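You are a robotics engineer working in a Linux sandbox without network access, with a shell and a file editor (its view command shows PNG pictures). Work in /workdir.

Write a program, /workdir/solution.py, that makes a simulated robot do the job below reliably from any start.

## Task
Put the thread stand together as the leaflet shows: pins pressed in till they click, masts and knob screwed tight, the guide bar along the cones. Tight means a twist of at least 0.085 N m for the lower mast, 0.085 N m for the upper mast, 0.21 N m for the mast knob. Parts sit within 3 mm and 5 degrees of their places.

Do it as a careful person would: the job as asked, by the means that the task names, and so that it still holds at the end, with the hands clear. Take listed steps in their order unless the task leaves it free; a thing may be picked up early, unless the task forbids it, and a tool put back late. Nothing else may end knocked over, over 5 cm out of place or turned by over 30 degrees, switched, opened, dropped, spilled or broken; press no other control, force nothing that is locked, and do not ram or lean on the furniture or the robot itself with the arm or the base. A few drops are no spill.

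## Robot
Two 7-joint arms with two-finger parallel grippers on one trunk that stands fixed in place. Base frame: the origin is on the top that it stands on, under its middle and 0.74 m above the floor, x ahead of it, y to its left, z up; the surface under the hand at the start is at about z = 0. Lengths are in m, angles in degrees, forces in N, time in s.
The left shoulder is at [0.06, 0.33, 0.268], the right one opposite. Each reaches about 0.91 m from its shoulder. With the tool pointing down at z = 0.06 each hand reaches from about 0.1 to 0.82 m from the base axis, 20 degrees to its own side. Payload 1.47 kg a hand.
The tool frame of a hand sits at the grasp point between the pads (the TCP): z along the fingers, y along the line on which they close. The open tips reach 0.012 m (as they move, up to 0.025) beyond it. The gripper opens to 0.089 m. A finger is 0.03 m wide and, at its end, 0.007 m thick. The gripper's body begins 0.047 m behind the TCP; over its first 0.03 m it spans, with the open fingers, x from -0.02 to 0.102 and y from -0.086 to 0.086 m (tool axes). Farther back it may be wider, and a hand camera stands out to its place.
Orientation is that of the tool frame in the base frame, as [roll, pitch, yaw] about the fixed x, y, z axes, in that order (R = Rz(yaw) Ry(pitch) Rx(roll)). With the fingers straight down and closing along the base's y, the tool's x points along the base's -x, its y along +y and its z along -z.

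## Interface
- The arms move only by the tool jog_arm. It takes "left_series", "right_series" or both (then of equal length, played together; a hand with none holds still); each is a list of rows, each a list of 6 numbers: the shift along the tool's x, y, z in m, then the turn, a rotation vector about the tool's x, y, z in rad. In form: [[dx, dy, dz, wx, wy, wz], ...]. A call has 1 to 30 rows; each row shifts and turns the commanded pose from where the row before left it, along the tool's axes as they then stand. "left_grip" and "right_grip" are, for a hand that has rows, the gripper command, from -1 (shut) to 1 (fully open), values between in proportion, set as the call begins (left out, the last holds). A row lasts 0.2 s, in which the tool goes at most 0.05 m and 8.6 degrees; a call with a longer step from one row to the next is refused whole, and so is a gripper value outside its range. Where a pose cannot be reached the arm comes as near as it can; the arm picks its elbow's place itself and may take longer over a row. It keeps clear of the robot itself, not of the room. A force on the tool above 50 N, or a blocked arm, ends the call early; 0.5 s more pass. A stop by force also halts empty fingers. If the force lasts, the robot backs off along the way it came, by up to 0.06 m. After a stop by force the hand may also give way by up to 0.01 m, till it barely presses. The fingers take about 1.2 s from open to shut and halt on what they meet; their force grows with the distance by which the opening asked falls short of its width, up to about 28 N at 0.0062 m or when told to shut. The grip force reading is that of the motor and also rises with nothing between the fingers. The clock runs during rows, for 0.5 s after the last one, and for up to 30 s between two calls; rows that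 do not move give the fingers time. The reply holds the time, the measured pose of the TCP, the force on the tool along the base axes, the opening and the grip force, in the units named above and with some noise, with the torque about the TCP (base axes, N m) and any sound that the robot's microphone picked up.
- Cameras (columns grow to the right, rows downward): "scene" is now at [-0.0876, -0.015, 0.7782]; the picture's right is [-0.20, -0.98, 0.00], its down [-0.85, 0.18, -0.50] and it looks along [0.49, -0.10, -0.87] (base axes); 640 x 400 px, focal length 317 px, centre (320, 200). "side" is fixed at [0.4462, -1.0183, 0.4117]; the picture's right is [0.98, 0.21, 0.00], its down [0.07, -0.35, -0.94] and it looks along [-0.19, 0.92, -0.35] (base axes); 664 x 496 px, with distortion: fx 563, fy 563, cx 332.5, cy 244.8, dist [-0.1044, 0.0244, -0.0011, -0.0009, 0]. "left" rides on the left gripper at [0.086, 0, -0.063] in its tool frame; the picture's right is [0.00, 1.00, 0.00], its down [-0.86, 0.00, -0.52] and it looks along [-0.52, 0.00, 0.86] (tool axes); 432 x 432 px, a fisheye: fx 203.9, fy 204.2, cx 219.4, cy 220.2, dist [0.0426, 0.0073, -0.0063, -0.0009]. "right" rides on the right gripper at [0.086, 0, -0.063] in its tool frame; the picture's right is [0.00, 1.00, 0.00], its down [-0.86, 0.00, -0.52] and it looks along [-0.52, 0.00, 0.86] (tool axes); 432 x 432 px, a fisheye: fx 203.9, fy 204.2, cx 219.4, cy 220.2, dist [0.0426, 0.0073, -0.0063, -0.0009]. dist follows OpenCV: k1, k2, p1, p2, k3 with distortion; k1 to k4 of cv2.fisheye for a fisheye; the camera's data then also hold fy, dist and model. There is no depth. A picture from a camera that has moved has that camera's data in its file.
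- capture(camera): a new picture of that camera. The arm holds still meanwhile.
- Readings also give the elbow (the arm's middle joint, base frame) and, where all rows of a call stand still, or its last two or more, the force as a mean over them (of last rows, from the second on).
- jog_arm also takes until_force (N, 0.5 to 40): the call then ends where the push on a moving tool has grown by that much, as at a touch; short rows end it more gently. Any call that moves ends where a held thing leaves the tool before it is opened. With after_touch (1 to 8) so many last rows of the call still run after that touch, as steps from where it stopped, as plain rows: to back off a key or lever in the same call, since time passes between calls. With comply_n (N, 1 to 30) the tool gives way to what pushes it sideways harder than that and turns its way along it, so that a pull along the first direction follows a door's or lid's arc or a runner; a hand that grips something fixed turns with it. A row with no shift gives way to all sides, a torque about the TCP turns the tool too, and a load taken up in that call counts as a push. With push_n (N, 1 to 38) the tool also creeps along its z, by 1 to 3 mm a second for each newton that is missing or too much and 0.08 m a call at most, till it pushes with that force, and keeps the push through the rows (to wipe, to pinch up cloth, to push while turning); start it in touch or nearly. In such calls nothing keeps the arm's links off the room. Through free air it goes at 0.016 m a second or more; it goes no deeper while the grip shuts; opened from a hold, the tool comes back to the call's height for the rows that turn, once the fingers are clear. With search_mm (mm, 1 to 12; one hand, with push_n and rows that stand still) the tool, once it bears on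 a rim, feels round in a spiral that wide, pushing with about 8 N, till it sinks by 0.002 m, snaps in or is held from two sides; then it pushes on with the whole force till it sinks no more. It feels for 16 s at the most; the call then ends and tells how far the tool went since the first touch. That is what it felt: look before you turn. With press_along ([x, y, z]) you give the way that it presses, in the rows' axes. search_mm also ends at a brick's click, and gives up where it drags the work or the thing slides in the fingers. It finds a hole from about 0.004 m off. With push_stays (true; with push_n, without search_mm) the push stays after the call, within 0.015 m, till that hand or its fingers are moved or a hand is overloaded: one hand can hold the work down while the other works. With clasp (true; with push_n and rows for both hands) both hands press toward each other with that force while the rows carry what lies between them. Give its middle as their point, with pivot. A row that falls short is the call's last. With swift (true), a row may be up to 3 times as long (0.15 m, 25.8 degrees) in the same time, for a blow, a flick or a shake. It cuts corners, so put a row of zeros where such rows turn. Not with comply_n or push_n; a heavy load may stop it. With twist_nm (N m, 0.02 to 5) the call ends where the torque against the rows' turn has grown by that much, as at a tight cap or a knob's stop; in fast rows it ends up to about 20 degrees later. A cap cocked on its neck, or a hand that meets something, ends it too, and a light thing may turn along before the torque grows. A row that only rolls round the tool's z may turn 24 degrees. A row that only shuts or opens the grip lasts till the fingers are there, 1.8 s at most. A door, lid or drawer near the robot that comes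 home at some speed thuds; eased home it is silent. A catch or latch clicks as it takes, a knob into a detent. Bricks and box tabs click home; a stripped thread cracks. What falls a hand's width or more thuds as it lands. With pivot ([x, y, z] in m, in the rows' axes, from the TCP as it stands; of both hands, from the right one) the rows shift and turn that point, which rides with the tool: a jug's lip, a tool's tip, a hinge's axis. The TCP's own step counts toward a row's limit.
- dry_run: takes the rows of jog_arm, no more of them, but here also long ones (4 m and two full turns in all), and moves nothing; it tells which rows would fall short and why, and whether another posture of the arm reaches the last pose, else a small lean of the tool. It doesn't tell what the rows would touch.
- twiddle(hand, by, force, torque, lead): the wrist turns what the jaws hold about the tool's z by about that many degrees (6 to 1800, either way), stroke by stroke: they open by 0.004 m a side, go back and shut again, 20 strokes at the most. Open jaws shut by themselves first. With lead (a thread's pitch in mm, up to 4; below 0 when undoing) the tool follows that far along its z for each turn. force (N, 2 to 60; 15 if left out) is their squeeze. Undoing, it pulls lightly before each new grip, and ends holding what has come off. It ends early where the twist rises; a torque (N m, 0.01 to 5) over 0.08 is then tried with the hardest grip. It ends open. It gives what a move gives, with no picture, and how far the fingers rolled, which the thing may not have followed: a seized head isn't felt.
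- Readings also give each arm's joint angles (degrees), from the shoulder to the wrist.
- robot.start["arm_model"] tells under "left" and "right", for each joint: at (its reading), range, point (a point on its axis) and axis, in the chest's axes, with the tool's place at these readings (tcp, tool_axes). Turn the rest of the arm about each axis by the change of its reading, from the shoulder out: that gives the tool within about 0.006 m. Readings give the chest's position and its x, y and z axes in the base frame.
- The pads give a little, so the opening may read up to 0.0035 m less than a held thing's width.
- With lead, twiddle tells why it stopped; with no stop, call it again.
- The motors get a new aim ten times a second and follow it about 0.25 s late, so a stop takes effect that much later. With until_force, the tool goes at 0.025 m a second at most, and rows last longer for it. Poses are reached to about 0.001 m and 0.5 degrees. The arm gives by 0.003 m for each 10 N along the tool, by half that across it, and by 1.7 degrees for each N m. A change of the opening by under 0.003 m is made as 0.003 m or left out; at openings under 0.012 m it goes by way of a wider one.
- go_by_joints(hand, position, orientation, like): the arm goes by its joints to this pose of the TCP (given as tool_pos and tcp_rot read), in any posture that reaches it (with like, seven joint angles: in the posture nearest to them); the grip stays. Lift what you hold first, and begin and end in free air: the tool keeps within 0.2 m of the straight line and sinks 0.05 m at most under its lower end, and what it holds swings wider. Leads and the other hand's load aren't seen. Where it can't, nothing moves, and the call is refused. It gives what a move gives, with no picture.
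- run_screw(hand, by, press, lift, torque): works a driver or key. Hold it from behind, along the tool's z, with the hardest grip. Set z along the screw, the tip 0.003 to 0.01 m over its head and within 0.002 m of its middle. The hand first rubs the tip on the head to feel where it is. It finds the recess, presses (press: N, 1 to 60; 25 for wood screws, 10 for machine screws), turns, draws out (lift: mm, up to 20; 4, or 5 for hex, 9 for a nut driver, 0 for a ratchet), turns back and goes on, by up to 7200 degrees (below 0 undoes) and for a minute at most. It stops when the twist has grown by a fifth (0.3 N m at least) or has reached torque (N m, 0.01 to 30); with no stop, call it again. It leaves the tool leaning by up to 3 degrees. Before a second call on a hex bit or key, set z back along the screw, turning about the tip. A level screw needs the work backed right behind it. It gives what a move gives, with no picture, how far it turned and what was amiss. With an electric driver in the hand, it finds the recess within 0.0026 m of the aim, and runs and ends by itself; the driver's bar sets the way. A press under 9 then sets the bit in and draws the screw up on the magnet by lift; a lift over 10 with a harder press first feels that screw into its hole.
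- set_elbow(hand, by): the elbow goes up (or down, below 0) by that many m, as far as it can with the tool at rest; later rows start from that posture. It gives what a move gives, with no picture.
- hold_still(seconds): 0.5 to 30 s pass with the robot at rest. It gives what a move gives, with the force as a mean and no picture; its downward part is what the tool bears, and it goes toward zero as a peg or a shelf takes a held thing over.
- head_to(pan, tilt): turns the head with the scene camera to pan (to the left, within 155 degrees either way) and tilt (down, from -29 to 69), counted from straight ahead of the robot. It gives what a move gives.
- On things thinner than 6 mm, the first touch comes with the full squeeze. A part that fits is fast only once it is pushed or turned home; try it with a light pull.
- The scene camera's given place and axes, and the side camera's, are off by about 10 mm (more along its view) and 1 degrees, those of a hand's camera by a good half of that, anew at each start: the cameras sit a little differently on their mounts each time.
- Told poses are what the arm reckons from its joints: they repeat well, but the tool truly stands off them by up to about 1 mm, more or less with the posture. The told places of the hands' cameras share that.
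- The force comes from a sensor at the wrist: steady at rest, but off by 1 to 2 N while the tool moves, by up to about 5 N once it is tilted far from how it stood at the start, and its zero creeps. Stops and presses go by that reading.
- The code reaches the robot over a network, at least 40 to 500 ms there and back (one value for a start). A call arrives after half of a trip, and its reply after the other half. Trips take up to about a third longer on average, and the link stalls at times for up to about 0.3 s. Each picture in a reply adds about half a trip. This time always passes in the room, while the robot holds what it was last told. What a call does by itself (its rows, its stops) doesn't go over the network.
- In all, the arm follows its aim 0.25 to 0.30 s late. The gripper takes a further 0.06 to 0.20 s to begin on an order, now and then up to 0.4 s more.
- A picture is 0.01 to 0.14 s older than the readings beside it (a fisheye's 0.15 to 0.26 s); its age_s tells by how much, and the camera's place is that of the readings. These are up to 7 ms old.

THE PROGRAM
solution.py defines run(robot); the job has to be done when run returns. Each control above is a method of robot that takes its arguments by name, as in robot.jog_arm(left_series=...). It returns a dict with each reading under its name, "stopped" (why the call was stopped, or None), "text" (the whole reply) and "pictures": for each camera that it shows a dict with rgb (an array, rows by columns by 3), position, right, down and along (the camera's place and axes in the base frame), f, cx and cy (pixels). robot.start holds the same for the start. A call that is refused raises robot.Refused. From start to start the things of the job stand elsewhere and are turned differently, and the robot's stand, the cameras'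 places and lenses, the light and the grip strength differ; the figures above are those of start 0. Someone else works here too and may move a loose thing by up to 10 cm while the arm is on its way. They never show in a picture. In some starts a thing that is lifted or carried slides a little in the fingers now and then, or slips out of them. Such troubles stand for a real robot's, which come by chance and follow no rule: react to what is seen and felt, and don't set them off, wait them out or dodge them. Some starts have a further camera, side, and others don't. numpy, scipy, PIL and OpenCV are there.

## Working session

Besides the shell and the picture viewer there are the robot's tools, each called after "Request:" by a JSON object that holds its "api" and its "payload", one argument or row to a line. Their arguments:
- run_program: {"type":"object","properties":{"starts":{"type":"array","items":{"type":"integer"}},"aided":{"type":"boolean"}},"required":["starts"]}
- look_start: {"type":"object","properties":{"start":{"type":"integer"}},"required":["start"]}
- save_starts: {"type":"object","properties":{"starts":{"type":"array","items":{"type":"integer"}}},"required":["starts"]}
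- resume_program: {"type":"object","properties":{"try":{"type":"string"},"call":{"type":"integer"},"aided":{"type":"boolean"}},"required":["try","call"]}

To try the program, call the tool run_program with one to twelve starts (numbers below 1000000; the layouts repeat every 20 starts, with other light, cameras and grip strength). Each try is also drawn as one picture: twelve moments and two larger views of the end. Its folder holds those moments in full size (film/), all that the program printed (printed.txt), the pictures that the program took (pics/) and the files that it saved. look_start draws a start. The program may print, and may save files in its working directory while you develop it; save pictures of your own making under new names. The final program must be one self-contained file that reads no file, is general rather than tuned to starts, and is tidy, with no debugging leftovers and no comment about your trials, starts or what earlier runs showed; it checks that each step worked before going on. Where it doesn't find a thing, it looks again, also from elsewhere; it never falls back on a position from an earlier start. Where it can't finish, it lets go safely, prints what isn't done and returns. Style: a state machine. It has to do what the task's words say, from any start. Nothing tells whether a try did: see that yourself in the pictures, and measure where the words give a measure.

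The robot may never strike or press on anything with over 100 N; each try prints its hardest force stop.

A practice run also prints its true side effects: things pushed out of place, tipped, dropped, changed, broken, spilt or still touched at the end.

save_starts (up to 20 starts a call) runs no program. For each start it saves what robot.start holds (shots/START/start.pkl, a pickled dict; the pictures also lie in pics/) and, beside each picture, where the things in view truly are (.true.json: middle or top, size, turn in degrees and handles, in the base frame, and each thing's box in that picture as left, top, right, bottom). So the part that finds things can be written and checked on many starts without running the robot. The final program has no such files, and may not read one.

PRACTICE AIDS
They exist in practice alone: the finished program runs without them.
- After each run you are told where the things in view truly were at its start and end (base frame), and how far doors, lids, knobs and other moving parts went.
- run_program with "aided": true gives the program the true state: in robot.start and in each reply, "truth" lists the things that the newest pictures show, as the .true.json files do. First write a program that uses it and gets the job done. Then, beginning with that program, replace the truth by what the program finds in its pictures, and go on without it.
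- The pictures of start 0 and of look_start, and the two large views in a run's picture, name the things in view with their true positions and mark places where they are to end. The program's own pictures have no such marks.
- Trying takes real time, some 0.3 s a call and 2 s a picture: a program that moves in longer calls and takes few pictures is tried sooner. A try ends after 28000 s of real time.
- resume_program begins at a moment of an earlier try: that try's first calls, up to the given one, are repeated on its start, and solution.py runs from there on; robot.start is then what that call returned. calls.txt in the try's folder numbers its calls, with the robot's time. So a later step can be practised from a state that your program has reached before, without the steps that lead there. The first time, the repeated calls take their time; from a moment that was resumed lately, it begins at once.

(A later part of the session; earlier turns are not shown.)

```bash
cd /workdir && ls && wc -l src/*.py dev/*
```

```text
__pycache__
dev
pics
runs
shots
solution.py
src
start0
    19 src/00_head.py
    84 src/10_geometry.py
    43 src/15_solids.py
   138 src/20_view.py
    78 src/25_base.py
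   169 src/30_parts.py
   185 src/35_find.py
   221 src/40_arm.py
   251 src/45_plan.py
   255 src/50_cell.py
   310 src/60_job.py
    42 dev/arm0.py
     8 dev/build.sh
    54 dev/cal.pkl
    14 dev/cam.py
    33 dev/cfg.py
    38 dev/exp_collect.py
     3 dev/lg.sh
    60 dev/lib0.py
    48 dev/load.py
    10 dev/mont.py
    27 dev/sets.py
    96 dev/spy.py
  2186 total
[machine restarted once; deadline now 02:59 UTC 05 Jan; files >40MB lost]
```

```bash
cd /workdir && cat src/60_job.py
```

```text
# ---------------------------------------------------------------- the job

class State(Enum):
    SURVEY = auto()  # calibrate the cameras and note where things are
    NEXT = auto()  # take up the leaflet's next step
    FIND = auto()  # look for its part
    PLAN = auto()  # choose an arm, a grasp and a way to put the part down
    PICK = auto()
    SET_DOWN = auto()  # where the part can be taken in a better way
    CARRY = auto()  # to over its seat
    LOCATE = auto()  # find the base anew
    FIT = auto()  # put the part on or in
    FASTEN = auto()  # press or screw it home
    CHECK = auto()  # let go and look
    RECOVER = auto()  # after a setback
    REVIEW = auto()  # look over the finished stand
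    STOP = auto()


class Job:
    TRIES = 10  # setbacks allowed in one step
    HOVER = 0.04  # a carried part waits this far over what takes it, in case it has slid

    def __init__(self, robot):
        self.robot, self.table, self.steps = robot, Table(robot), leaflet_steps()
        self.step = self.arm = self.grasp = self.place = self.trouble = self.failed_in = None
        self.part = None  # the thing that the step is about
        self.last_seen = None  # where to look for it first
        self.to_seat = self.just_seen = self.base_located = self.reviewed = False
        self.ruled_out = []  # (arm, tool pose) that proved out of reach in this step
        self.setbacks = self.repairs = 0

    def run(self):
        state = State.SURVEY
        while state is not State.STOP:
            try:
                state = getattr(self, state.name.lower())()
            except (Setback, self.robot.Refused) as trouble:
                self.trouble, self.failed_in, self.setbacks = trouble, state, self.setbacks + 1
                state = State.STOP if self.step is None or self.setbacks > self.TRIES else State.RECOVER
        self.finish()

    # -- the held part

    @property
    def holding(self):
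        return self.arm is not None and len(self.arm.cargo) > 0

    def held(self):
        return Thing(self.step.kind, self.arm.pose @ self.grasp.hold)

    def foot_height(self):
        return self.held().pose[2, 3]

    def over_seat(self, height):
        """The tool pose that has the held part upright over its seat, its foot at this height."""
        seat, part = self.step.seat(self.table.base, height), (self.place @ self.grasp.hold)[:3, :3]
        rotation = swing(part[:, 2], Z) @ part
        if not self.step.kind.round:
            rotation = turn(Z, wrap(2 * (bearing(seat[:3, 0]) - bearing(rotation[:, 0]))) / 2) @ rotation
        return frame(seat[:3, 3], rotation) @ inverse(self.grasp.hold)

    def gripped(self):
        return self.arm.opening > 0.55 * self.grasp.width

    def bring(self, goal):
        """Carries the part to a tool pose, and corrects the grasp by what the hand camera shows there."""
        table, arm = self.table, self.arm
        table.go(arm, table.way(arm, arm.pose, goal, arm.cargo, self.part))
        if not self.gripped():
            raise Setback("the part is not in the hand")
        view, tool, expected = arm.look(), arm.pose, self.held()
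        slides = [way * length for way in (tool[:3, 2], -Z)[:1 + (self.grasp.lean > 5)]
                  for length in np.arange(-0.004, 0.04, 0.002)]
        guesses = [rate(Thing(expected.kind, shifted(expected.pose, slide)), [view]) for slide in slides]
        best = max(guesses, key=lambda thing: thing.score - 3 * np.linalg.norm(thing.centre - expected.centre))
        seen = refine(best, [view], [0.0015, 0.0003, 0.003, 0.2, 1.5, 0.2], tool[:3, :3], (3, 2, 2))
        if seen.score > 0.45:
            self.grasp.hold = inverse(tool) @ seen.pose
        return table.mask(view, [self.held()])

    def lift(self):
        """Raises the part a little, unless it is fast."""
        return self.arm.feel(shifted(self.arm.pose, 0.015 * Z), 10.0) < 0.008

    def let_go(self):
        self.arm.grip(self.grasp.opening)
        self.arm.cargo = self.arm.cargo[:0]
        self.arm.move(self.grasp.before(self.arm.pose), rest=2, exact=False)

    def forget_part(self):
        self.table.loose = [thing for thing in self.table.loose if thing is not self.part]

    def note_part(self, thing):
        self.forget_part()
        self.part, self.last_seen = thing, thing.centre
        self.table.loose.append(thing)

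    def complete(self):
        self.forget_part()
        self.step.part = Thing(self.step.kind, self.step.seat(self.table.base, self.step.home))
        self.table.fitted.append(self.step.part)
        self.reviewed = False
        return State.NEXT

    # -- the states

    def survey(self):
        self.table.survey()
        return State.NEXT

    def next(self):
        self.step = next((step for step in self.steps if not step.part), None)
        if not self.reviewed and (self.step is None or self.step.kind is BAR):
            return State.REVIEW
        if self.step is None:
            return State.STOP
        self.setbacks, self.ruled_out, self.just_seen = 0, [], False
        seat = self.step.seat(self.table.base, 0.0)[:3, 3]
        known = [thing for thing in self.table.loose if thing.kind is self.step.kind]
        self.part = min(known, key=lambda thing: gap(thing.centre, seat) - thing.score, default=None)
        self.last_seen = self.part.centre if self.part else seat
        if self.part and self.part.tilt < 25 and self.part.kind is not KNOB:
            return State.PLAN
        return State.FIND

    def find(self):
        self.forget_part()
        thing = self.table.hunt(self.step, self.last_seen)
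        if thing is None:
            self.trouble = f"no {self.step.kind.name} is to be seen"
            return State.STOP
        self.note_part(thing)
        self.just_seen = True
        if self.step.holds(thing, self.table.base) and not self.step.needs_force:
            return self.complete()
        return State.PLAN

    def plan(self):
        for arm in [arm for arm in self.table.out if arm.askew]:
            self.table.park(arm)
        plan = Planner(self.table, self.step, self.part, self.ruled_out).best()
        self.arm, self.grasp, self.place, self.to_seat = plan.arm, plan.grasp, plan.place, plan.to_seat
        return State.PICK

    def sight(self):
        """The part's pose as the hand camera shows it just before the grasp."""
        part, view = self.part, self.arm.look()
        slide = np.array([0.004, 0.004, 0, 0, 0, 3.0 * (part.lying or not part.kind.round)])
        seen = refine(part, [view], slide, reaches=(5, 3, 2))
        if seen.score < LIKELY - 0.1 or gap(seen.centre, part.centre) > 0.006:
            if not self.just_seen:
                raise Setback("the part is not where it was")
            return part.pose
        if part.views:
            seen = refine(settle(part, part.views + (view,), self.table.supports), [view], slide / 3, reaches=(3, 2))
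        rotation = swing(part.pose[:3, 2], seen.pose[:3, 2]) @ part.pose[:3, :3] if part.kind.round else seen.pose[:3, :3]
        return frame(seen.centre, rotation) @ frame(-part.kind.middle)

    def pick(self):
        table, arm, grasp = self.table, self.arm, self.grasp
        table.go(arm, table.free_way(arm, grasp.before(grasp.pose)), opening=grasp.opening)
        pose = self.sight()
        grasp.pose = pose @ inverse(grasp.hold)
        grasp.pose = shifted(grasp.pose, Z * max(0.0, sunk(apply(grasp.pose, gripper_points(grasp.width)), table.supports) + 0.001))
        arm.move(grasp.pose @ frame(Z * (0.022 - grasp.backoff)))
        if arm.feel(grasp.pose, 6.0) > 0.005:
            table.missed.append(self.part)
            raise Setback("something is in the fingers' way")
        grasp.hold = inverse(arm.pose) @ pose
        arm.grip(0.0)
        if abs(arm.opening - grasp.width + 0.001) > 0.005:
            table.missed.append(self.part)
            self.let_go()
            raise Setback("the fingers did not close on the part")
        arm.cargo, self.base_located = grasp.load(self.step.kind), False
        if self.step.holds(self.part, table.base):
            return State.FASTEN
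        self.step.rolled = 0.0
        if not self.lift():
            table.missed.append(self.part)
            raise Setback("the part does not come up")
        return State.CARRY if self.to_seat else State.SET_DOWN

    def set_down(self):
        self.bring(shifted(self.place, self.HOVER * Z))
        if self.arm.feel(shifted(self.place, -0.003 * Z), 3.0) > 0.007 and self.step.kind is PIN and not self.held().lying:
            self.arm.seek(4, 9)
        self.note_part(self.held())
        self.let_go()
        return State.FIND

    def carry(self):
        view = self.bring(self.over_seat(self.step.meets + self.HOVER))
        return State.FIT if self.base_located or self.table.base_stands(view) else State.LOCATE

    def locate(self):
        self.table.find_base(self.arm)
        self.base_located = True
        return State.CARRY

    def fit(self):
        arm, step = self.arm, self.step
        if step.kind is PIN:
            arm.feel(self.over_seat(step.meets - 0.003), 2.0)
            arm.seek(4, 15)
        else:
            entered = step.meets - 0.008
            for force in (3.0, 8.0):
                if self.foot_height() > max(entered, step.rests) + 0.0018:
                    arm.feel(self.over_seat(entered), force)
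            if self.foot_height() > max(entered, step.rests) + 0.0018:
                arm.seek(5, 9)
            arm.feel(self.over_seat(step.rests - 0.004), 6.0)
            if self.foot_height() > step.rests + step.slack:
                raise Setback("the part does not go on")
        if not self.gripped():
            raise Setback("the part is not in the hand")
        if not step.needs_force:
            return State.CHECK
        if self.grasp.lean < 10:
            return State.FASTEN
        self.note_part(Thing(step.kind, step.seat(self.table.base, step.rests)))
        self.just_seen = False
        self.let_go()
        return State.PLAN

    def press_home(self):
        """The fingers slide down onto the pin's collar, so their height tells how deep it is."""
        arm = self.arm
        arm.heard = ""
        for _ in range(2):
            arm.press(37)
            tips = arm.pose[2, 3] - tip_reach(arm.opening)
            if self.gripped() and ("snap" in arm.heard or abs(tips - self.step.home - PIN_COLLAR) < 0.003):
                return
        raise Setback("the pin did not click")

    def screw_home(self):
        arm, step = self.arm, self.step
        arm.cargo = arm.cargo[:0]
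        self.last_seen = step.seat(self.table.base, 0.0)[:3, 3]
        for _ in range(5):
            rolled, tight = arm.screw(step.torque)
            step.rolled += rolled
            if tight and step.rolled > 0.8 * 360 * (step.rests - step.home) / PITCH:
                return
        raise Setback("the thread does not tighten")

    def fasten(self):
        if self.step.torque:
            self.screw_home()
        else:
            self.press_home()
        return State.CHECK

    def check(self):
        table, step = self.table, self.step
        self.let_go()
        home = Thing(step.kind, step.seat(table.base, step.home))
        self.last_seen = home.centre
        if step.kind is not PIN:
            seen = refine(home, [self.arm.look()], [0.001, 0.001, 0.002, 1, 1, 3 * (not step.kind.round)], reaches=(5, 3, 2))
            if seen.score < LIKELY - 0.1 or not step.holds(seen, table.base):
                raise Setback("the part is not in its place")
        return self.complete()

    def recover(self):
        arm, out_of_reach = self.arm, isinstance(self.trouble, OutOfReach)
        if out_of_reach and arm:
            self.ruled_out.append((arm, self.place if self.holding else self.grasp.pose))
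        if self.holding and self.gripped() and self.lift():
            if self.to_seat and self.setbacks % 3 and not out_of_reach:
                return State.CARRY if self.base_located else State.LOCATE
            self.place, self.to_seat = self.grasp.pose, False
            return State.SET_DOWN
        if self.holding:
            self.last_seen = arm.pose[:3, 3]
        if self.holding or self.failed_in in (State.PICK, State.FASTEN):
            self.let_go()
        return State.FIND

    def review(self):
        """Takes up again the steps whose parts are no longer in place."""
        table, self.reviewed = self.table, True
        views = table.views_of(table.base[:3, 3], 0.3)
        for step in self.steps:
            if step.part and step.kind in (CUSHION, *CONES) and views and self.repairs < 3:
                seen = refine(step.part, views, [0.002, 0.002, 0.003, 2, 2, 0], reaches=(5, 3, 2))
                if seen.score < LIKELY - 0.15:
                    table.fitted.remove(step.part)
                    step.part, self.repairs = None, self.repairs + 1
        return State.NEXT

    def finish(self):
        """Puts down what is still held, takes the hands away and tells what is left to do."""
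        try:
            if self.holding and self.gripped():
                self.arm.feel(shifted(self.arm.pose, -self.held().bottom * Z), 3.0)
                self.let_go()
            for arm in list(self.table.out):
                self.table.park(arm)
        except (Setback, self.robot.Refused):
            pass
        left = [step.name for step in self.steps if not step.part]
        print(f"Not done: {', '.join(left)} ({self.trouble})" if left else "The thread stand is together.")


def run(robot):
    Job(robot).run()
```

```bash
cd /workdir && cat src/40_arm.py src/50_cell.py
```

```text
# ---------------------------------------------------------------- the arms

OPEN = 0.089
STILL = np.zeros(6)
FOREARM = 0.065  # radius round the line from the elbow to the wrist
HOUSING = (Box((-22, 22), (-50, 50), (-80, -47)), Box((-32, 32), (-54, 54), (-115, -80)),
           Box((-39, 39), (-50, 50), (-180, -115)), Box((-55, 55), (-55, 55), (-310, -180)),
           Box((72, 112), (-16, 16), (-100, -58)), Box((36, 80), (-7, 7), (-130, -90)))


class Setback(Exception):
    """Something did not go as planned."""


class Overload(Setback):
    """The force on the tool passed the robot's limit."""


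class OutOfReach(Setback):
    """The arm did not get where it was sent."""


MISHAPS = {"left the tool": Setback, "passed its limit": Overload, "blocked": OutOfReach}


def tip_reach(opening):
    """How far the finger tips lie beyond the TCP."""
    return float(np.sqrt(0.055 ** 2 - (opening / 2 - 0.009) ** 2) - 0.030)


def fingers(opening):
    half, tip = opening * 500, tip_reach(opening) * 1000
    return [Box(x, (side * (half + inner), side * (half + outer)), (tip - back, tip - front))
            for side in (-1, 1) for x, inner, outer, front, back in
            (((-16, 16), 0, 7, 0, 18), ((-16, 16), 0, 14, 18, 37), ((-16, 16), 5, 34, 37, 66), ((-8, 8), 10, 41, 66, 100))]


@cache
def hull_points(opening_mm):
    """Points all over the gripper and the wrist, in the tool frame."""
    return np.vstack([box.skin(0.009) for box in fingers(opening_mm / 1000)]
                     + [box.skin(step) for box, step in zip(HOUSING, (0.011, 0.02, 0.03, 0.04, 0.016, 0.02))])


def gripper_points(opening):
    return hull_points(round(opening * 1000))


class Arm:
    """One arm with its gripper and hand camera."""

    def __init__(self, robot, name, readings):
        self.robot, self.name, self.readings = robot, name, readings
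        self.model = robot.start["arm_model"][name]
        self.foot = flat(self.model["point"][0])
        self.sense = np.sign(self.model["axis"][6][2])
        self.side = np.sign(self.foot[1])
        self.mount, self.tint = np.eye(4), 1.0
        self.cargo = np.zeros((0, 3))  # points of what it holds, in the tool frame
        self.heard = ""

    def reading(self, key):
        return self.readings[f"{self.name}_{key}"]

    @property
    def pose(self):
        return frame(self.reading("tool_pos"), Rotation.from_euler("xyz", self.reading("tcp_rot"), True).as_matrix())

    @property
    def bulk(self):
        """The points that ride on the tool."""
        return self.cargo if len(self.cargo) else gripper_points(OPEN)

    @property
    def opening(self):
        return float(np.clip(self.reading("grip_width"), 0.0, OPEN))

    @property
    def askew(self):
        """Whether the elbow has wandered to the side, as it does over many moves."""
        return abs(self.reading("joint angles")[2]) > 30

    def facing(self, position, roll):
        """A pose with the fingers down and the camera turned by `roll` from pointing away from the arm's foot."""
        return frame(position, tool_rotation(bearing(position - self.foot) + roll))

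    def roll(self, pose):
        return wrap(tool_yaw(pose[:3, :3]) - bearing(pose[:3, 3] - self.foot))

    def route(self, goals, shift=0.04, angle=7.5, start=None):
        """Poses through the goals that go round the arm's foot and never wind the wrist past its stop."""
        poses = [self.pose if start is None else start]
        wrist = self.sense * self.reading("joint angles")[6] if start is None else 0.0
        roll = wrist + wrap(self.roll(poses[0]) - wrist)
        for goal in goals:
            start = poses[-1]
            a, b = start[:3, 3] - self.foot, goal[:3, 3] - self.foot
            change = self.roll(goal) - roll
            if abs(wrap(change)) < 30:
                change = wrap(change)
            yaw, turned = bearing(a) + roll, change + wrap(bearing(b) - bearing(a))
            least = min(0.24, gap(a, 0 * Z), gap(b, 0 * Z))
            count = max(1.0, np.linalg.norm(b - a) / shift, np.hypot(turned, between(start[:3, 2], goal[:3, 2])) / angle)
            for t in np.linspace(0, 1, int(np.ceil(count)) + 1)[1:]:
                p = a + t * (b - a)
                p[:2] *= max(1.0, least / gap(p, 0 * Z))
                along = unit(start[:3, 2] + t * (goal[:3, 2] - start[:3, 2]))
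                poses.append(frame(self.foot + p, tool_rotation(yaw + t * turned, along)))
            roll += change
        return poses

    def joints(self, angles):
        """The points and the axes of the joints, and the tool's pose, at these joint angles."""
        model, points, axes = self.model, [], []
        link = frame(self.readings["chest position"], np.transpose(self.readings["chest axes"]))
        for point, axis, change in zip(np.array(model["point"]), model["axis"], angles - model["at"]):
            points.append(apply(link, point))
            axes.append(link[:3, :3] @ axis)
            link = link @ frame(point, turn(axis, change)) @ frame(-point)
        return np.array(points), np.array(axes), link @ frame(model["tcp"], np.transpose(model["tool_axes"]))

    def forearm(self, goals):
        """The points that the forearm and the wrist pass as the joints follow the goals with the least turning."""
        angles, passed = np.array(self.reading("joint angles")), []
        for pose in self.route(goals):
            for _ in range(2):
                points, axes, tool = self.joints(angles)
                rates = np.hstack([np.cross(axes, tool[:3, 3] - points), axes]).T
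                miss = step_between(tool, pose).reshape(2, 3) @ tool[:3, :3].T
                angles += np.degrees(np.linalg.lstsq(rates, miss.ravel(), rcond=0.01)[0])
            passed += [*np.linspace(points[3], points[4], 10), points[4] + 0.03 * axes[5], points[4] - 0.03 * axes[5]]
        return np.array(passed)

    def reaches(self, goals):
        for coarseness in (1, 2, 4):
            poses = self.route(goals, 0.08 * coarseness, 25 * coarseness)
            if len(poses) <= 31:
                break
        rows = [step_between(a, b).tolist() for a, b in zip(poses, poses[1:])]
        try:
            return "fall short" not in self.robot.dry_run(**{f"{self.name}_series": rows})["text"]
        except self.robot.Refused:
            return False

    def jog(self, rows, opening=None, **options):
        options[f"{self.name}_series"] = [row.tolist() for row in rows]
        if opening is not None:
            options[f"{self.name}_grip"] = float(np.clip(2 * opening / OPEN - 1, -1, 1))
        reply = self.robot.jog_arm(**options)
        self.readings.update(reply)
        self.heard += str(reply.get("heard"))
        stop = reply["stopped"] or ""
        for words, mishap in MISHAPS.items():
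            if words in stop:
                raise mishap(stop)
        if stop and not options.keys() & {"until_force", "search_mm"}:
            raise Setback(stop)

    def move(self, *goals, opening=None, rest=0, exact=True):
        """Goes through the goals, then stands still for `rest` rows."""
        for _ in range(3):
            poses, rows = self.route(goals), []
            for a, b in zip(poses, poses[1:]):
                whole = step_between(a, b)
                parts = int(max(np.linalg.norm(whole[:3]) / 0.048, np.linalg.norm(whole[3:]) / 0.145))
                for left in range(parts + 1, 0, -1):
                    rows.append(step_between(a, b) / left)
                    a = a @ twisted(rows[-1])
            rows += [STILL] * rest
            for first in range(0, len(rows), 30):
                self.jog(rows[first:first + 30], opening)
                opening = None
            miss, goals = step_between(self.pose, goals[-1]), goals[-1:]
            if not exact or np.linalg.norm(miss[:3]) < 0.003 and np.linalg.norm(miss[3:]) < 0.02:
                return
            if np.linalg.norm(miss[:3]) > 0.02 or np.linalg.norm(miss[3:]) > 0.1:
                break
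        raise OutOfReach(f"the {self.name} arm fell short")

    def straighten(self):
        """Brings the elbow back over the line from the foot to the hand."""
        first = np.sign(self.model["axis"][0][2]) * bearing(self.pose[:3, 3] - self.foot)
        with suppress(self.robot.Refused):
            self.readings.update(self.robot.go_by_joints(
                hand=self.name, position=list(self.reading("tool_pos")), orientation=list(self.reading("tcp_rot")),
                like=[float(first), -35, 0, 130, 0, 85, 0]))

    def feel(self, goal, force):
        """Creeps to the goal unless it meets something; returns the distance left."""
        whole = step_between(self.pose, goal)
        length = max(float(np.linalg.norm(whole[:3])), 1e-4)
        marks = np.r_[np.arange(0, length - 0.014, max(0.005, length / 20)), np.arange(max(0, length - 0.012), length, 0.002), length]
        start = self.pose
        poses = [start @ twisted(whole * mark / length) for mark in marks]
        self.jog([step_between(a, b) for a, b in zip(poses, poses[1:])], until_force=force)
        return float(np.linalg.norm(step_between(self.pose, goal)[:3]))

    def seek(self, radius_mm, force):
        """Feels round for the hole under what it holds and pushes that down."""
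        self.jog([STILL] * 5, search_mm=radius_mm, push_n=force, press_along=(-Z @ self.pose[:3, :3]).tolist())

    def press(self, force):
        """Pushes along the tool with this force, circling a little so that nothing jams."""
        circle = [0.001 * np.sin(np.radians(angle / 4)) * heading(angle) for angle in range(0, 721, 45)]
        with suppress(Overload):
            self.jog([np.r_[step, 0, 0, 0] for step in np.diff(circle, axis=0)], push_n=force)

    def screw(self, torque):
        """Turns what it holds clockwise for a while; returns how far, and whether it is tight."""
        reply = self.robot.twiddle(hand=self.name, by=1800, force=25, torque=torque, lead=1)
        self.readings.update(reply)
        return reply["fingers rolled"], "torque asked" in str(reply["stopped"])

    def grip(self, opening):
        self.jog([STILL], opening)

    def look(self):
        view = View(self.robot.capture(camera=self.name)["pictures"][self.name], self.mount, self.tint)
        for box in fingers(self.opening) + [HOUSING[0], Box((-22, 22), (-70, 70), (-80, -50))]:
            view.blank(apply(self.pose, box.skin(0.02)))
        return view
# ---------------------------------------------------------------- the table and the moves over it

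LIKELY = 0.55  # a thing that scores this much is taken to be there
CRUISE = 0.135  # over every loose part


class Table:
    """What is known to stand on the table, and the moves and looks that keep clear of it."""

    def __init__(self, robot):
        self.robot = robot
        readings = dict(robot.start)
        self.arms = [Arm(robot, name, readings) for name in ("right", "left")]
        self.out = list(self.arms)  # the arms that are not parked
        self.robot_parts = [Thing(COLUMN, frame(arm.foot)) for arm in self.arms] + [Thing(POST, frame(-0.03 * X))]
        self.base = np.eye(4)
        self.leaflet = Thing(UNSEEN, np.eye(4))
        self.boards, self.racks, self.loose, self.fitted = [], [], [], []
        self.missed = []  # sightings at which the fingers found nothing

    @property
    def supports(self):
        return [Thing(SLAB, self.base)] + self.boards

    def obstacles(self, but=None):
        things = [self.leaflet, Thing(STAND, self.base)] + self.robot_parts + self.racks + self.loose + self.fitted
        return [thing for thing in things if thing is not but]

    def lay_bys(self, part):
        """(cost, point) for some level spots between the robot and the leaflet with room for a part."""
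        obstacles, patch = self.obstacles(but=part), np.vstack([Drum.RING * (part.kind.size + 0.008), 0 * Z])
        spots = []
        for x, y in itertools.product(np.arange(-0.38, 0.39, 0.02), np.arange(-0.12, 0.21, 0.02)):
            spot = apply(self.base, (x, y, 0.0))
            levels = ground(spot + patch, self.supports)
            if spot[0] > 0.12 and np.ptp(levels) == 0 and levels[0] < BASE_TOP:
                spot[2] = levels[0]
                room = clearance(spot[None] + 0.01 * Z, obstacles, 0.2) - part.kind.size
                ease = min(abs(gap(spot, arm.foot) - 0.34) for arm in self.arms)
                if room > 0.015:
                    spots.append((2 - 20 * min(room, 0.1) + 6 * ease + gap(spot, part.centre), spot))
        kept = []
        for cost, spot in sorted(spots, key=lambda entry: entry[0]):
            if all(gap(spot, other) > 0.08 for _, other in kept):
                kept.append((cost, spot))
        return kept[:4]

    # -- moving

    def in_the_way(self, but):
        """The obstacles that the robot does not avoid by itself."""
        return [thing for thing in self.obstacles(but) if thing not in self.robot_parts]

    def allows(self, arm, goals, but=None):
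        """Whether an arm can go through these goals with its forearm clear of everything."""
        forearm = arm.forearm(goals)
        room = min(clearance(forearm, self.in_the_way(but), FOREARM), forearm[:, 2].min() - BASE_TOP)
        return room >= FOREARM and arm.reaches(goals)

    def way(self, arm, start, goal, points, but=None):
        """Waypoints for the tool, with these points riding on it, that pass over everything between."""
        near = step_between(start, goal)
        if np.linalg.norm(near[:3]) < 0.02 and np.linalg.norm(near[3:]) < 0.2:
            return [goal]
        obstacles = self.in_the_way(but)
        for floor in (CRUISE, 0.16, 0.2, 0.25, 0.3):
            up, over = (shifted(pose, Z * max(0.0, floor - apply(pose, points)[:, 2].min())) for pose in (start, goal))
            swept = np.vstack([apply(pose, points) for pose in arm.route([over], 0.02, 12, up)])
            if clearance(swept, obstacles, 0.015) >= 0.015 and swept[:, 2].min() > floor - 0.02:
                break
        return [up, over, goal]

    def free_way(self, arm, goal):
        return self.way(arm, arm.pose, goal, arm.bulk)

    def park(self, arm):
        for angle in (55, 35, 75):
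            way = self.free_way(arm, arm.facing(arm.foot + 0.3 * heading(angle * arm.side) + 0.33 * Z, 0))
            if arm.reaches(way):
                break
        arm.move(*way, exact=False)
        if arm.askew:
            arm.straighten()
        self.out.remove(arm)

    def make_room(self, arm):
        """Parks the other arm."""
        for other in [other for other in self.out if other is not arm]:
            self.park(other)

    def go(self, arm, way, **options):
        self.make_room(arm)
        self.out = [arm]
        arm.move(*way, rest=2, **options)

    # -- looking

    def look_at(self, arm, point, roll):
        """A view from about this point, or None if the arm cannot get there."""
        self.make_room(arm)
        outward = flat(point - arm.foot)
        for push, lift in itertools.product((0.0, 0.06), (0.0, 0.05, 0.12)):
            pose = arm.facing(point + unit(outward) * (max(0.0, 0.2 - gap(point, arm.foot)) + push) + lift * Z, roll)
            points = apply(pose, arm.bulk)
            if clearance(points, self.obstacles()) > 0.02 and points[:, 2].min() > CRUISE:
                way = self.free_way(arm, pose)
                if self.allows(arm, way):
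                    self.go(arm, way, opening=None if len(arm.cargo) else OPEN, exact=False)
                    return arm.look()
        return None

    def look_round(self, arm, shots):
        """Views for (point, roll) pairs, taken in the order that is nearest for the wrist."""
        if abs(shots[-1][1] - arm.roll(arm.pose)) < abs(shots[0][1] - arm.roll(arm.pose)):
            shots = shots[::-1]
        return [view for view in (self.look_at(arm, *shot) for shot in shots) if view]

    def views_of(self, point, height, arm=None):
        """Views of a spot from three sides, by the arm that is best placed."""
        arms = sorted(self.arms, key=lambda arm: abs(gap(point, arm.foot) - 0.33) - 0.08 * (arm in self.out))
        views = []
        for arm in [arm] if arm else arms:
            if len(views) < 2:
                views += self.look_round(arm, [(flat(point) + Z * height, roll) for roll in (-100, 0, 100)])
        return views

    def overview(self):
        """Finds the base and the leaflet, roughly, with the head camera."""
        for head in (None, (0, 62), (-25, 55), (25, 55), (0, 45)):
            if head:
                self.robot.head_to(pan=head[0], tilt=head[1])
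            view = View(self.robot.capture(camera="scene")["pictures"]["scene"])
            base = spot_base(view)
            if base is not None:
                view.correct(np.eye(4), colour_cast([view], base))
                sheet = spot_flat(LEAFLET, [view], apply(base, -0.28 * Y), 0.3, turns(base, 30, 30))
                if sheet:
                    self.base, self.leaflet = base, Thing(EASEL, sheet.pose)
                    return
        raise Setback("the base and the leaflet are not in sight")

    def calibrate(self, arm):
        """Calibrates an arm's camera on the base; returns the base's pose and the views."""
        centre, views = flat(self.base[:3, 3]), []
        for rolls in ((-105, -35, 35, 105), (70, 0, -70)):
            views += self.look_round(arm, [(centre - 0.03 * heading(bearing(centre - arm.foot) + roll) + Z * z, roll)
                                           for roll, z in zip(rolls, itertools.cycle((0.22, 0.165)))])
            if len(views) > 2:
                base, mount, share = calibrate(views, self.base)
                if share > 0.65:
                    arm.mount, arm.tint = mount, colour_cast(views, base)
                    for view in views:
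                        view.correct(arm.mount, arm.tint)
                    return base, views
        raise Setback(f"the {arm.name} camera does not make out the base")

    def place_leaflet(self, views):
        sheet = refine(Thing(LEAFLET, self.leaflet.pose), views, [0.02, 0.02, 0, 0, 0, 3], reaches=(16, 12, 8, 5, 2, 2))
        if sheet.score > 0.4:
            self.leaflet = Thing(EASEL, sheet.pose)

    def mask(self, view, things):
        for thing in things:
            view.blank(apply(thing.pose, thing.kind.corners))
        return view

    def base_stands(self, view):
        """Whether a view shows the base where it is thought to be."""
        slab = Thing(SLAB, self.base)
        score, share = agreement(slab, self.mask(view, self.fitted))
        return not share or score > max(0.6, refine(slab, [view], [0.003, 0.003, 0, 0, 0, 1]).score - 0.1)

    def find_base(self, arm):
        """Finds the base anew, with what is on it."""
        views = self.views_of(self.base[:3, 3], 0.24, arm)
        slab = spot_flat(SLAB, views, self.base[:3, 3], 0.3, turns(self.base, 45))
        if slab is None:
            raise Setback("the base is not in sight")
        for reaches in (None, (3, 2, 2)):
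            if reaches:
                slab = refine(slab, [self.mask(view, self.fitted) for view in views], [0.002, 0.002, 0, 0, 0, 1], reaches=reaches)
            for thing in self.fitted:
                thing.pose = slab.pose @ inverse(self.base) @ thing.pose
            self.base = slab.pose

    def could_be(self, thing):
        """Whether there is room for a thing where it seems to be."""
        sideways, ahead, _ = apply(inverse(self.leaflet.pose), flat(thing.centre))
        if abs(sideways) < 0.21 and -0.14 < ahead < 0:
            return False
        if sum(other.kind is thing.kind and gap(other.centre, thing.centre) < 0.015 for other in self.missed) > 1:
            return False
        core = thing.centre + (apply(thing.pose, thing.kind.corners[::5]) - thing.centre) * 0.4
        others = self.robot_parts + self.fitted + self.loose
        return all(np.mean(other.distance(core) < 0.002) < 0.3 for other in others
                   if gap(other.centre, thing.centre) < other.kind.size + thing.kind.size)

    def spot(self, kind, views, centre, reach, tilts):
        """Likely things of a kind round a spot that are not known yet, the best first."""
        rough = [thing for tilt in tilts for thing in search(
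            kind, views, centre, reach, kind.perch if kind.perch and not tilt else 0.004, [tilt], self.could_be)]
        if gap(centre, self.base[:3, 3]) < reach + 0.1 and reach < 0.3 or kind is BAR and reach < 0.3:
            rough += search(kind, views, centre, reach, 0.004 if kind is BAR else BASE_TOP, tilts, self.could_be)
        found = [settle(thing, views, self.supports, (4, 2, 2) if kind.thin else (8, 4, 2, 2)) for thing in rough]
        return [thing for thing in distinct(list(filter(self.could_be, found)), 0.025) if thing.score > LIKELY]

    def survey(self):
        """Calibrates both cameras and notes what lies on either side of the base."""
        for arm in self.arms[::-1]:
            self.park(arm)
        self.overview()
        views, bases = [], []
        for arm, spots in zip(self.arms, (((-0.24, -0.03), (-0.38, -0.1)), ((0.24, -0.05), (0.34, 0.05)))):
            base, more = self.calibrate(arm)
            if not bases:
                self.leaflet.pose = shifted(self.leaflet.pose, base[:3, 3] - self.base[:3, 3])
            self.base, bases, views = base, bases + [base], views + more
            self.place_leaflet(views)
            near, far = (apply(self.base, (*spot, 0.2)) for spot in spots)
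            views += self.look_round(arm, [(near, roll) for roll in (-100, 0, 100)])
            views += self.look_round(arm, [(far + 0.04 * Z, roll) for roll in (-60, 60)])
        self.base = bases[0] @ twisted(step_between(*bases) / 2)
        self.place_leaflet(views)
        for side, board, kinds in ((1, PIN_BOARD, (HOLDER, CUSHION, PIN)),
                                   (-1, CONE_BOARD, (*CONES, BAR, UPPER_MAST, KNOB, LOWER_MAST))):
            centre = apply(self.base, (0.3 * side, -0.03, 0))
            nearest = sorted(views, key=lambda view: gap(view.eye, centre))[:7]
            self.boards += filter(None, [spot_flat(board, nearest, centre, 0.25, turns(self.base, 10))])
            for kind in kinds:
                found = self.spot(kind, nearest, centre, 0.3, kind.tilts[:1 if kind.thin else None])
                self.loose += found[:3 if kind in (PIN, HOLDER) else 1]
        self.racks = ([Thing(RACK, frame(pin.pose[:3, 3], self.base[:3, :3])) for pin in self.loose if pin.kind is PIN]
                      + [Thing(RESTS, bar.pose) for bar in self.loose if bar.kind is BAR])

    def study(self, step, point, height=0.165):
        """Looks at a spot from three sides; returns the likeliest new part for the step there, or None."""
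        views = self.views_of(point, height)
        found = self.spot(step.kind, views, point, height * 0.95, step.kind.tilts) if views else []
        seated = Thing(step.kind, step.seat(self.base, step.rests))
        if views and gap(point, seated.centre) < 0.1:
            seated = refine(seated, views, [0.001, 0.001, 0.003, 0.5, 0.5, 3.0], reaches=(4, 2, 2))
            if seated.score > max([LIKELY] + [thing.score - 0.1 for thing in found]):
                return seated
        return found[0] if found else None

    def hunt(self, step, point):
        """Looks for a step's part at a point first, then all over the table."""
        spots = [apply(self.base, (x, y, 0)) for x in (-0.5, -0.25, 0.0, 0.25, 0.5) for y in (-0.15, 0.1)]
        for spot, height in [(point, 0.165)] + [(spot, 0.26) for spot in sorted(spots, key=lambda p: gap(p, point))]:
            thing = self.study(step, spot, height)
            if thing and (height > 0.2 or gap(thing.centre, spot) > 0.08):
                thing = self.study(step, thing.centre)
            if thing:
                return thing
        return None
```

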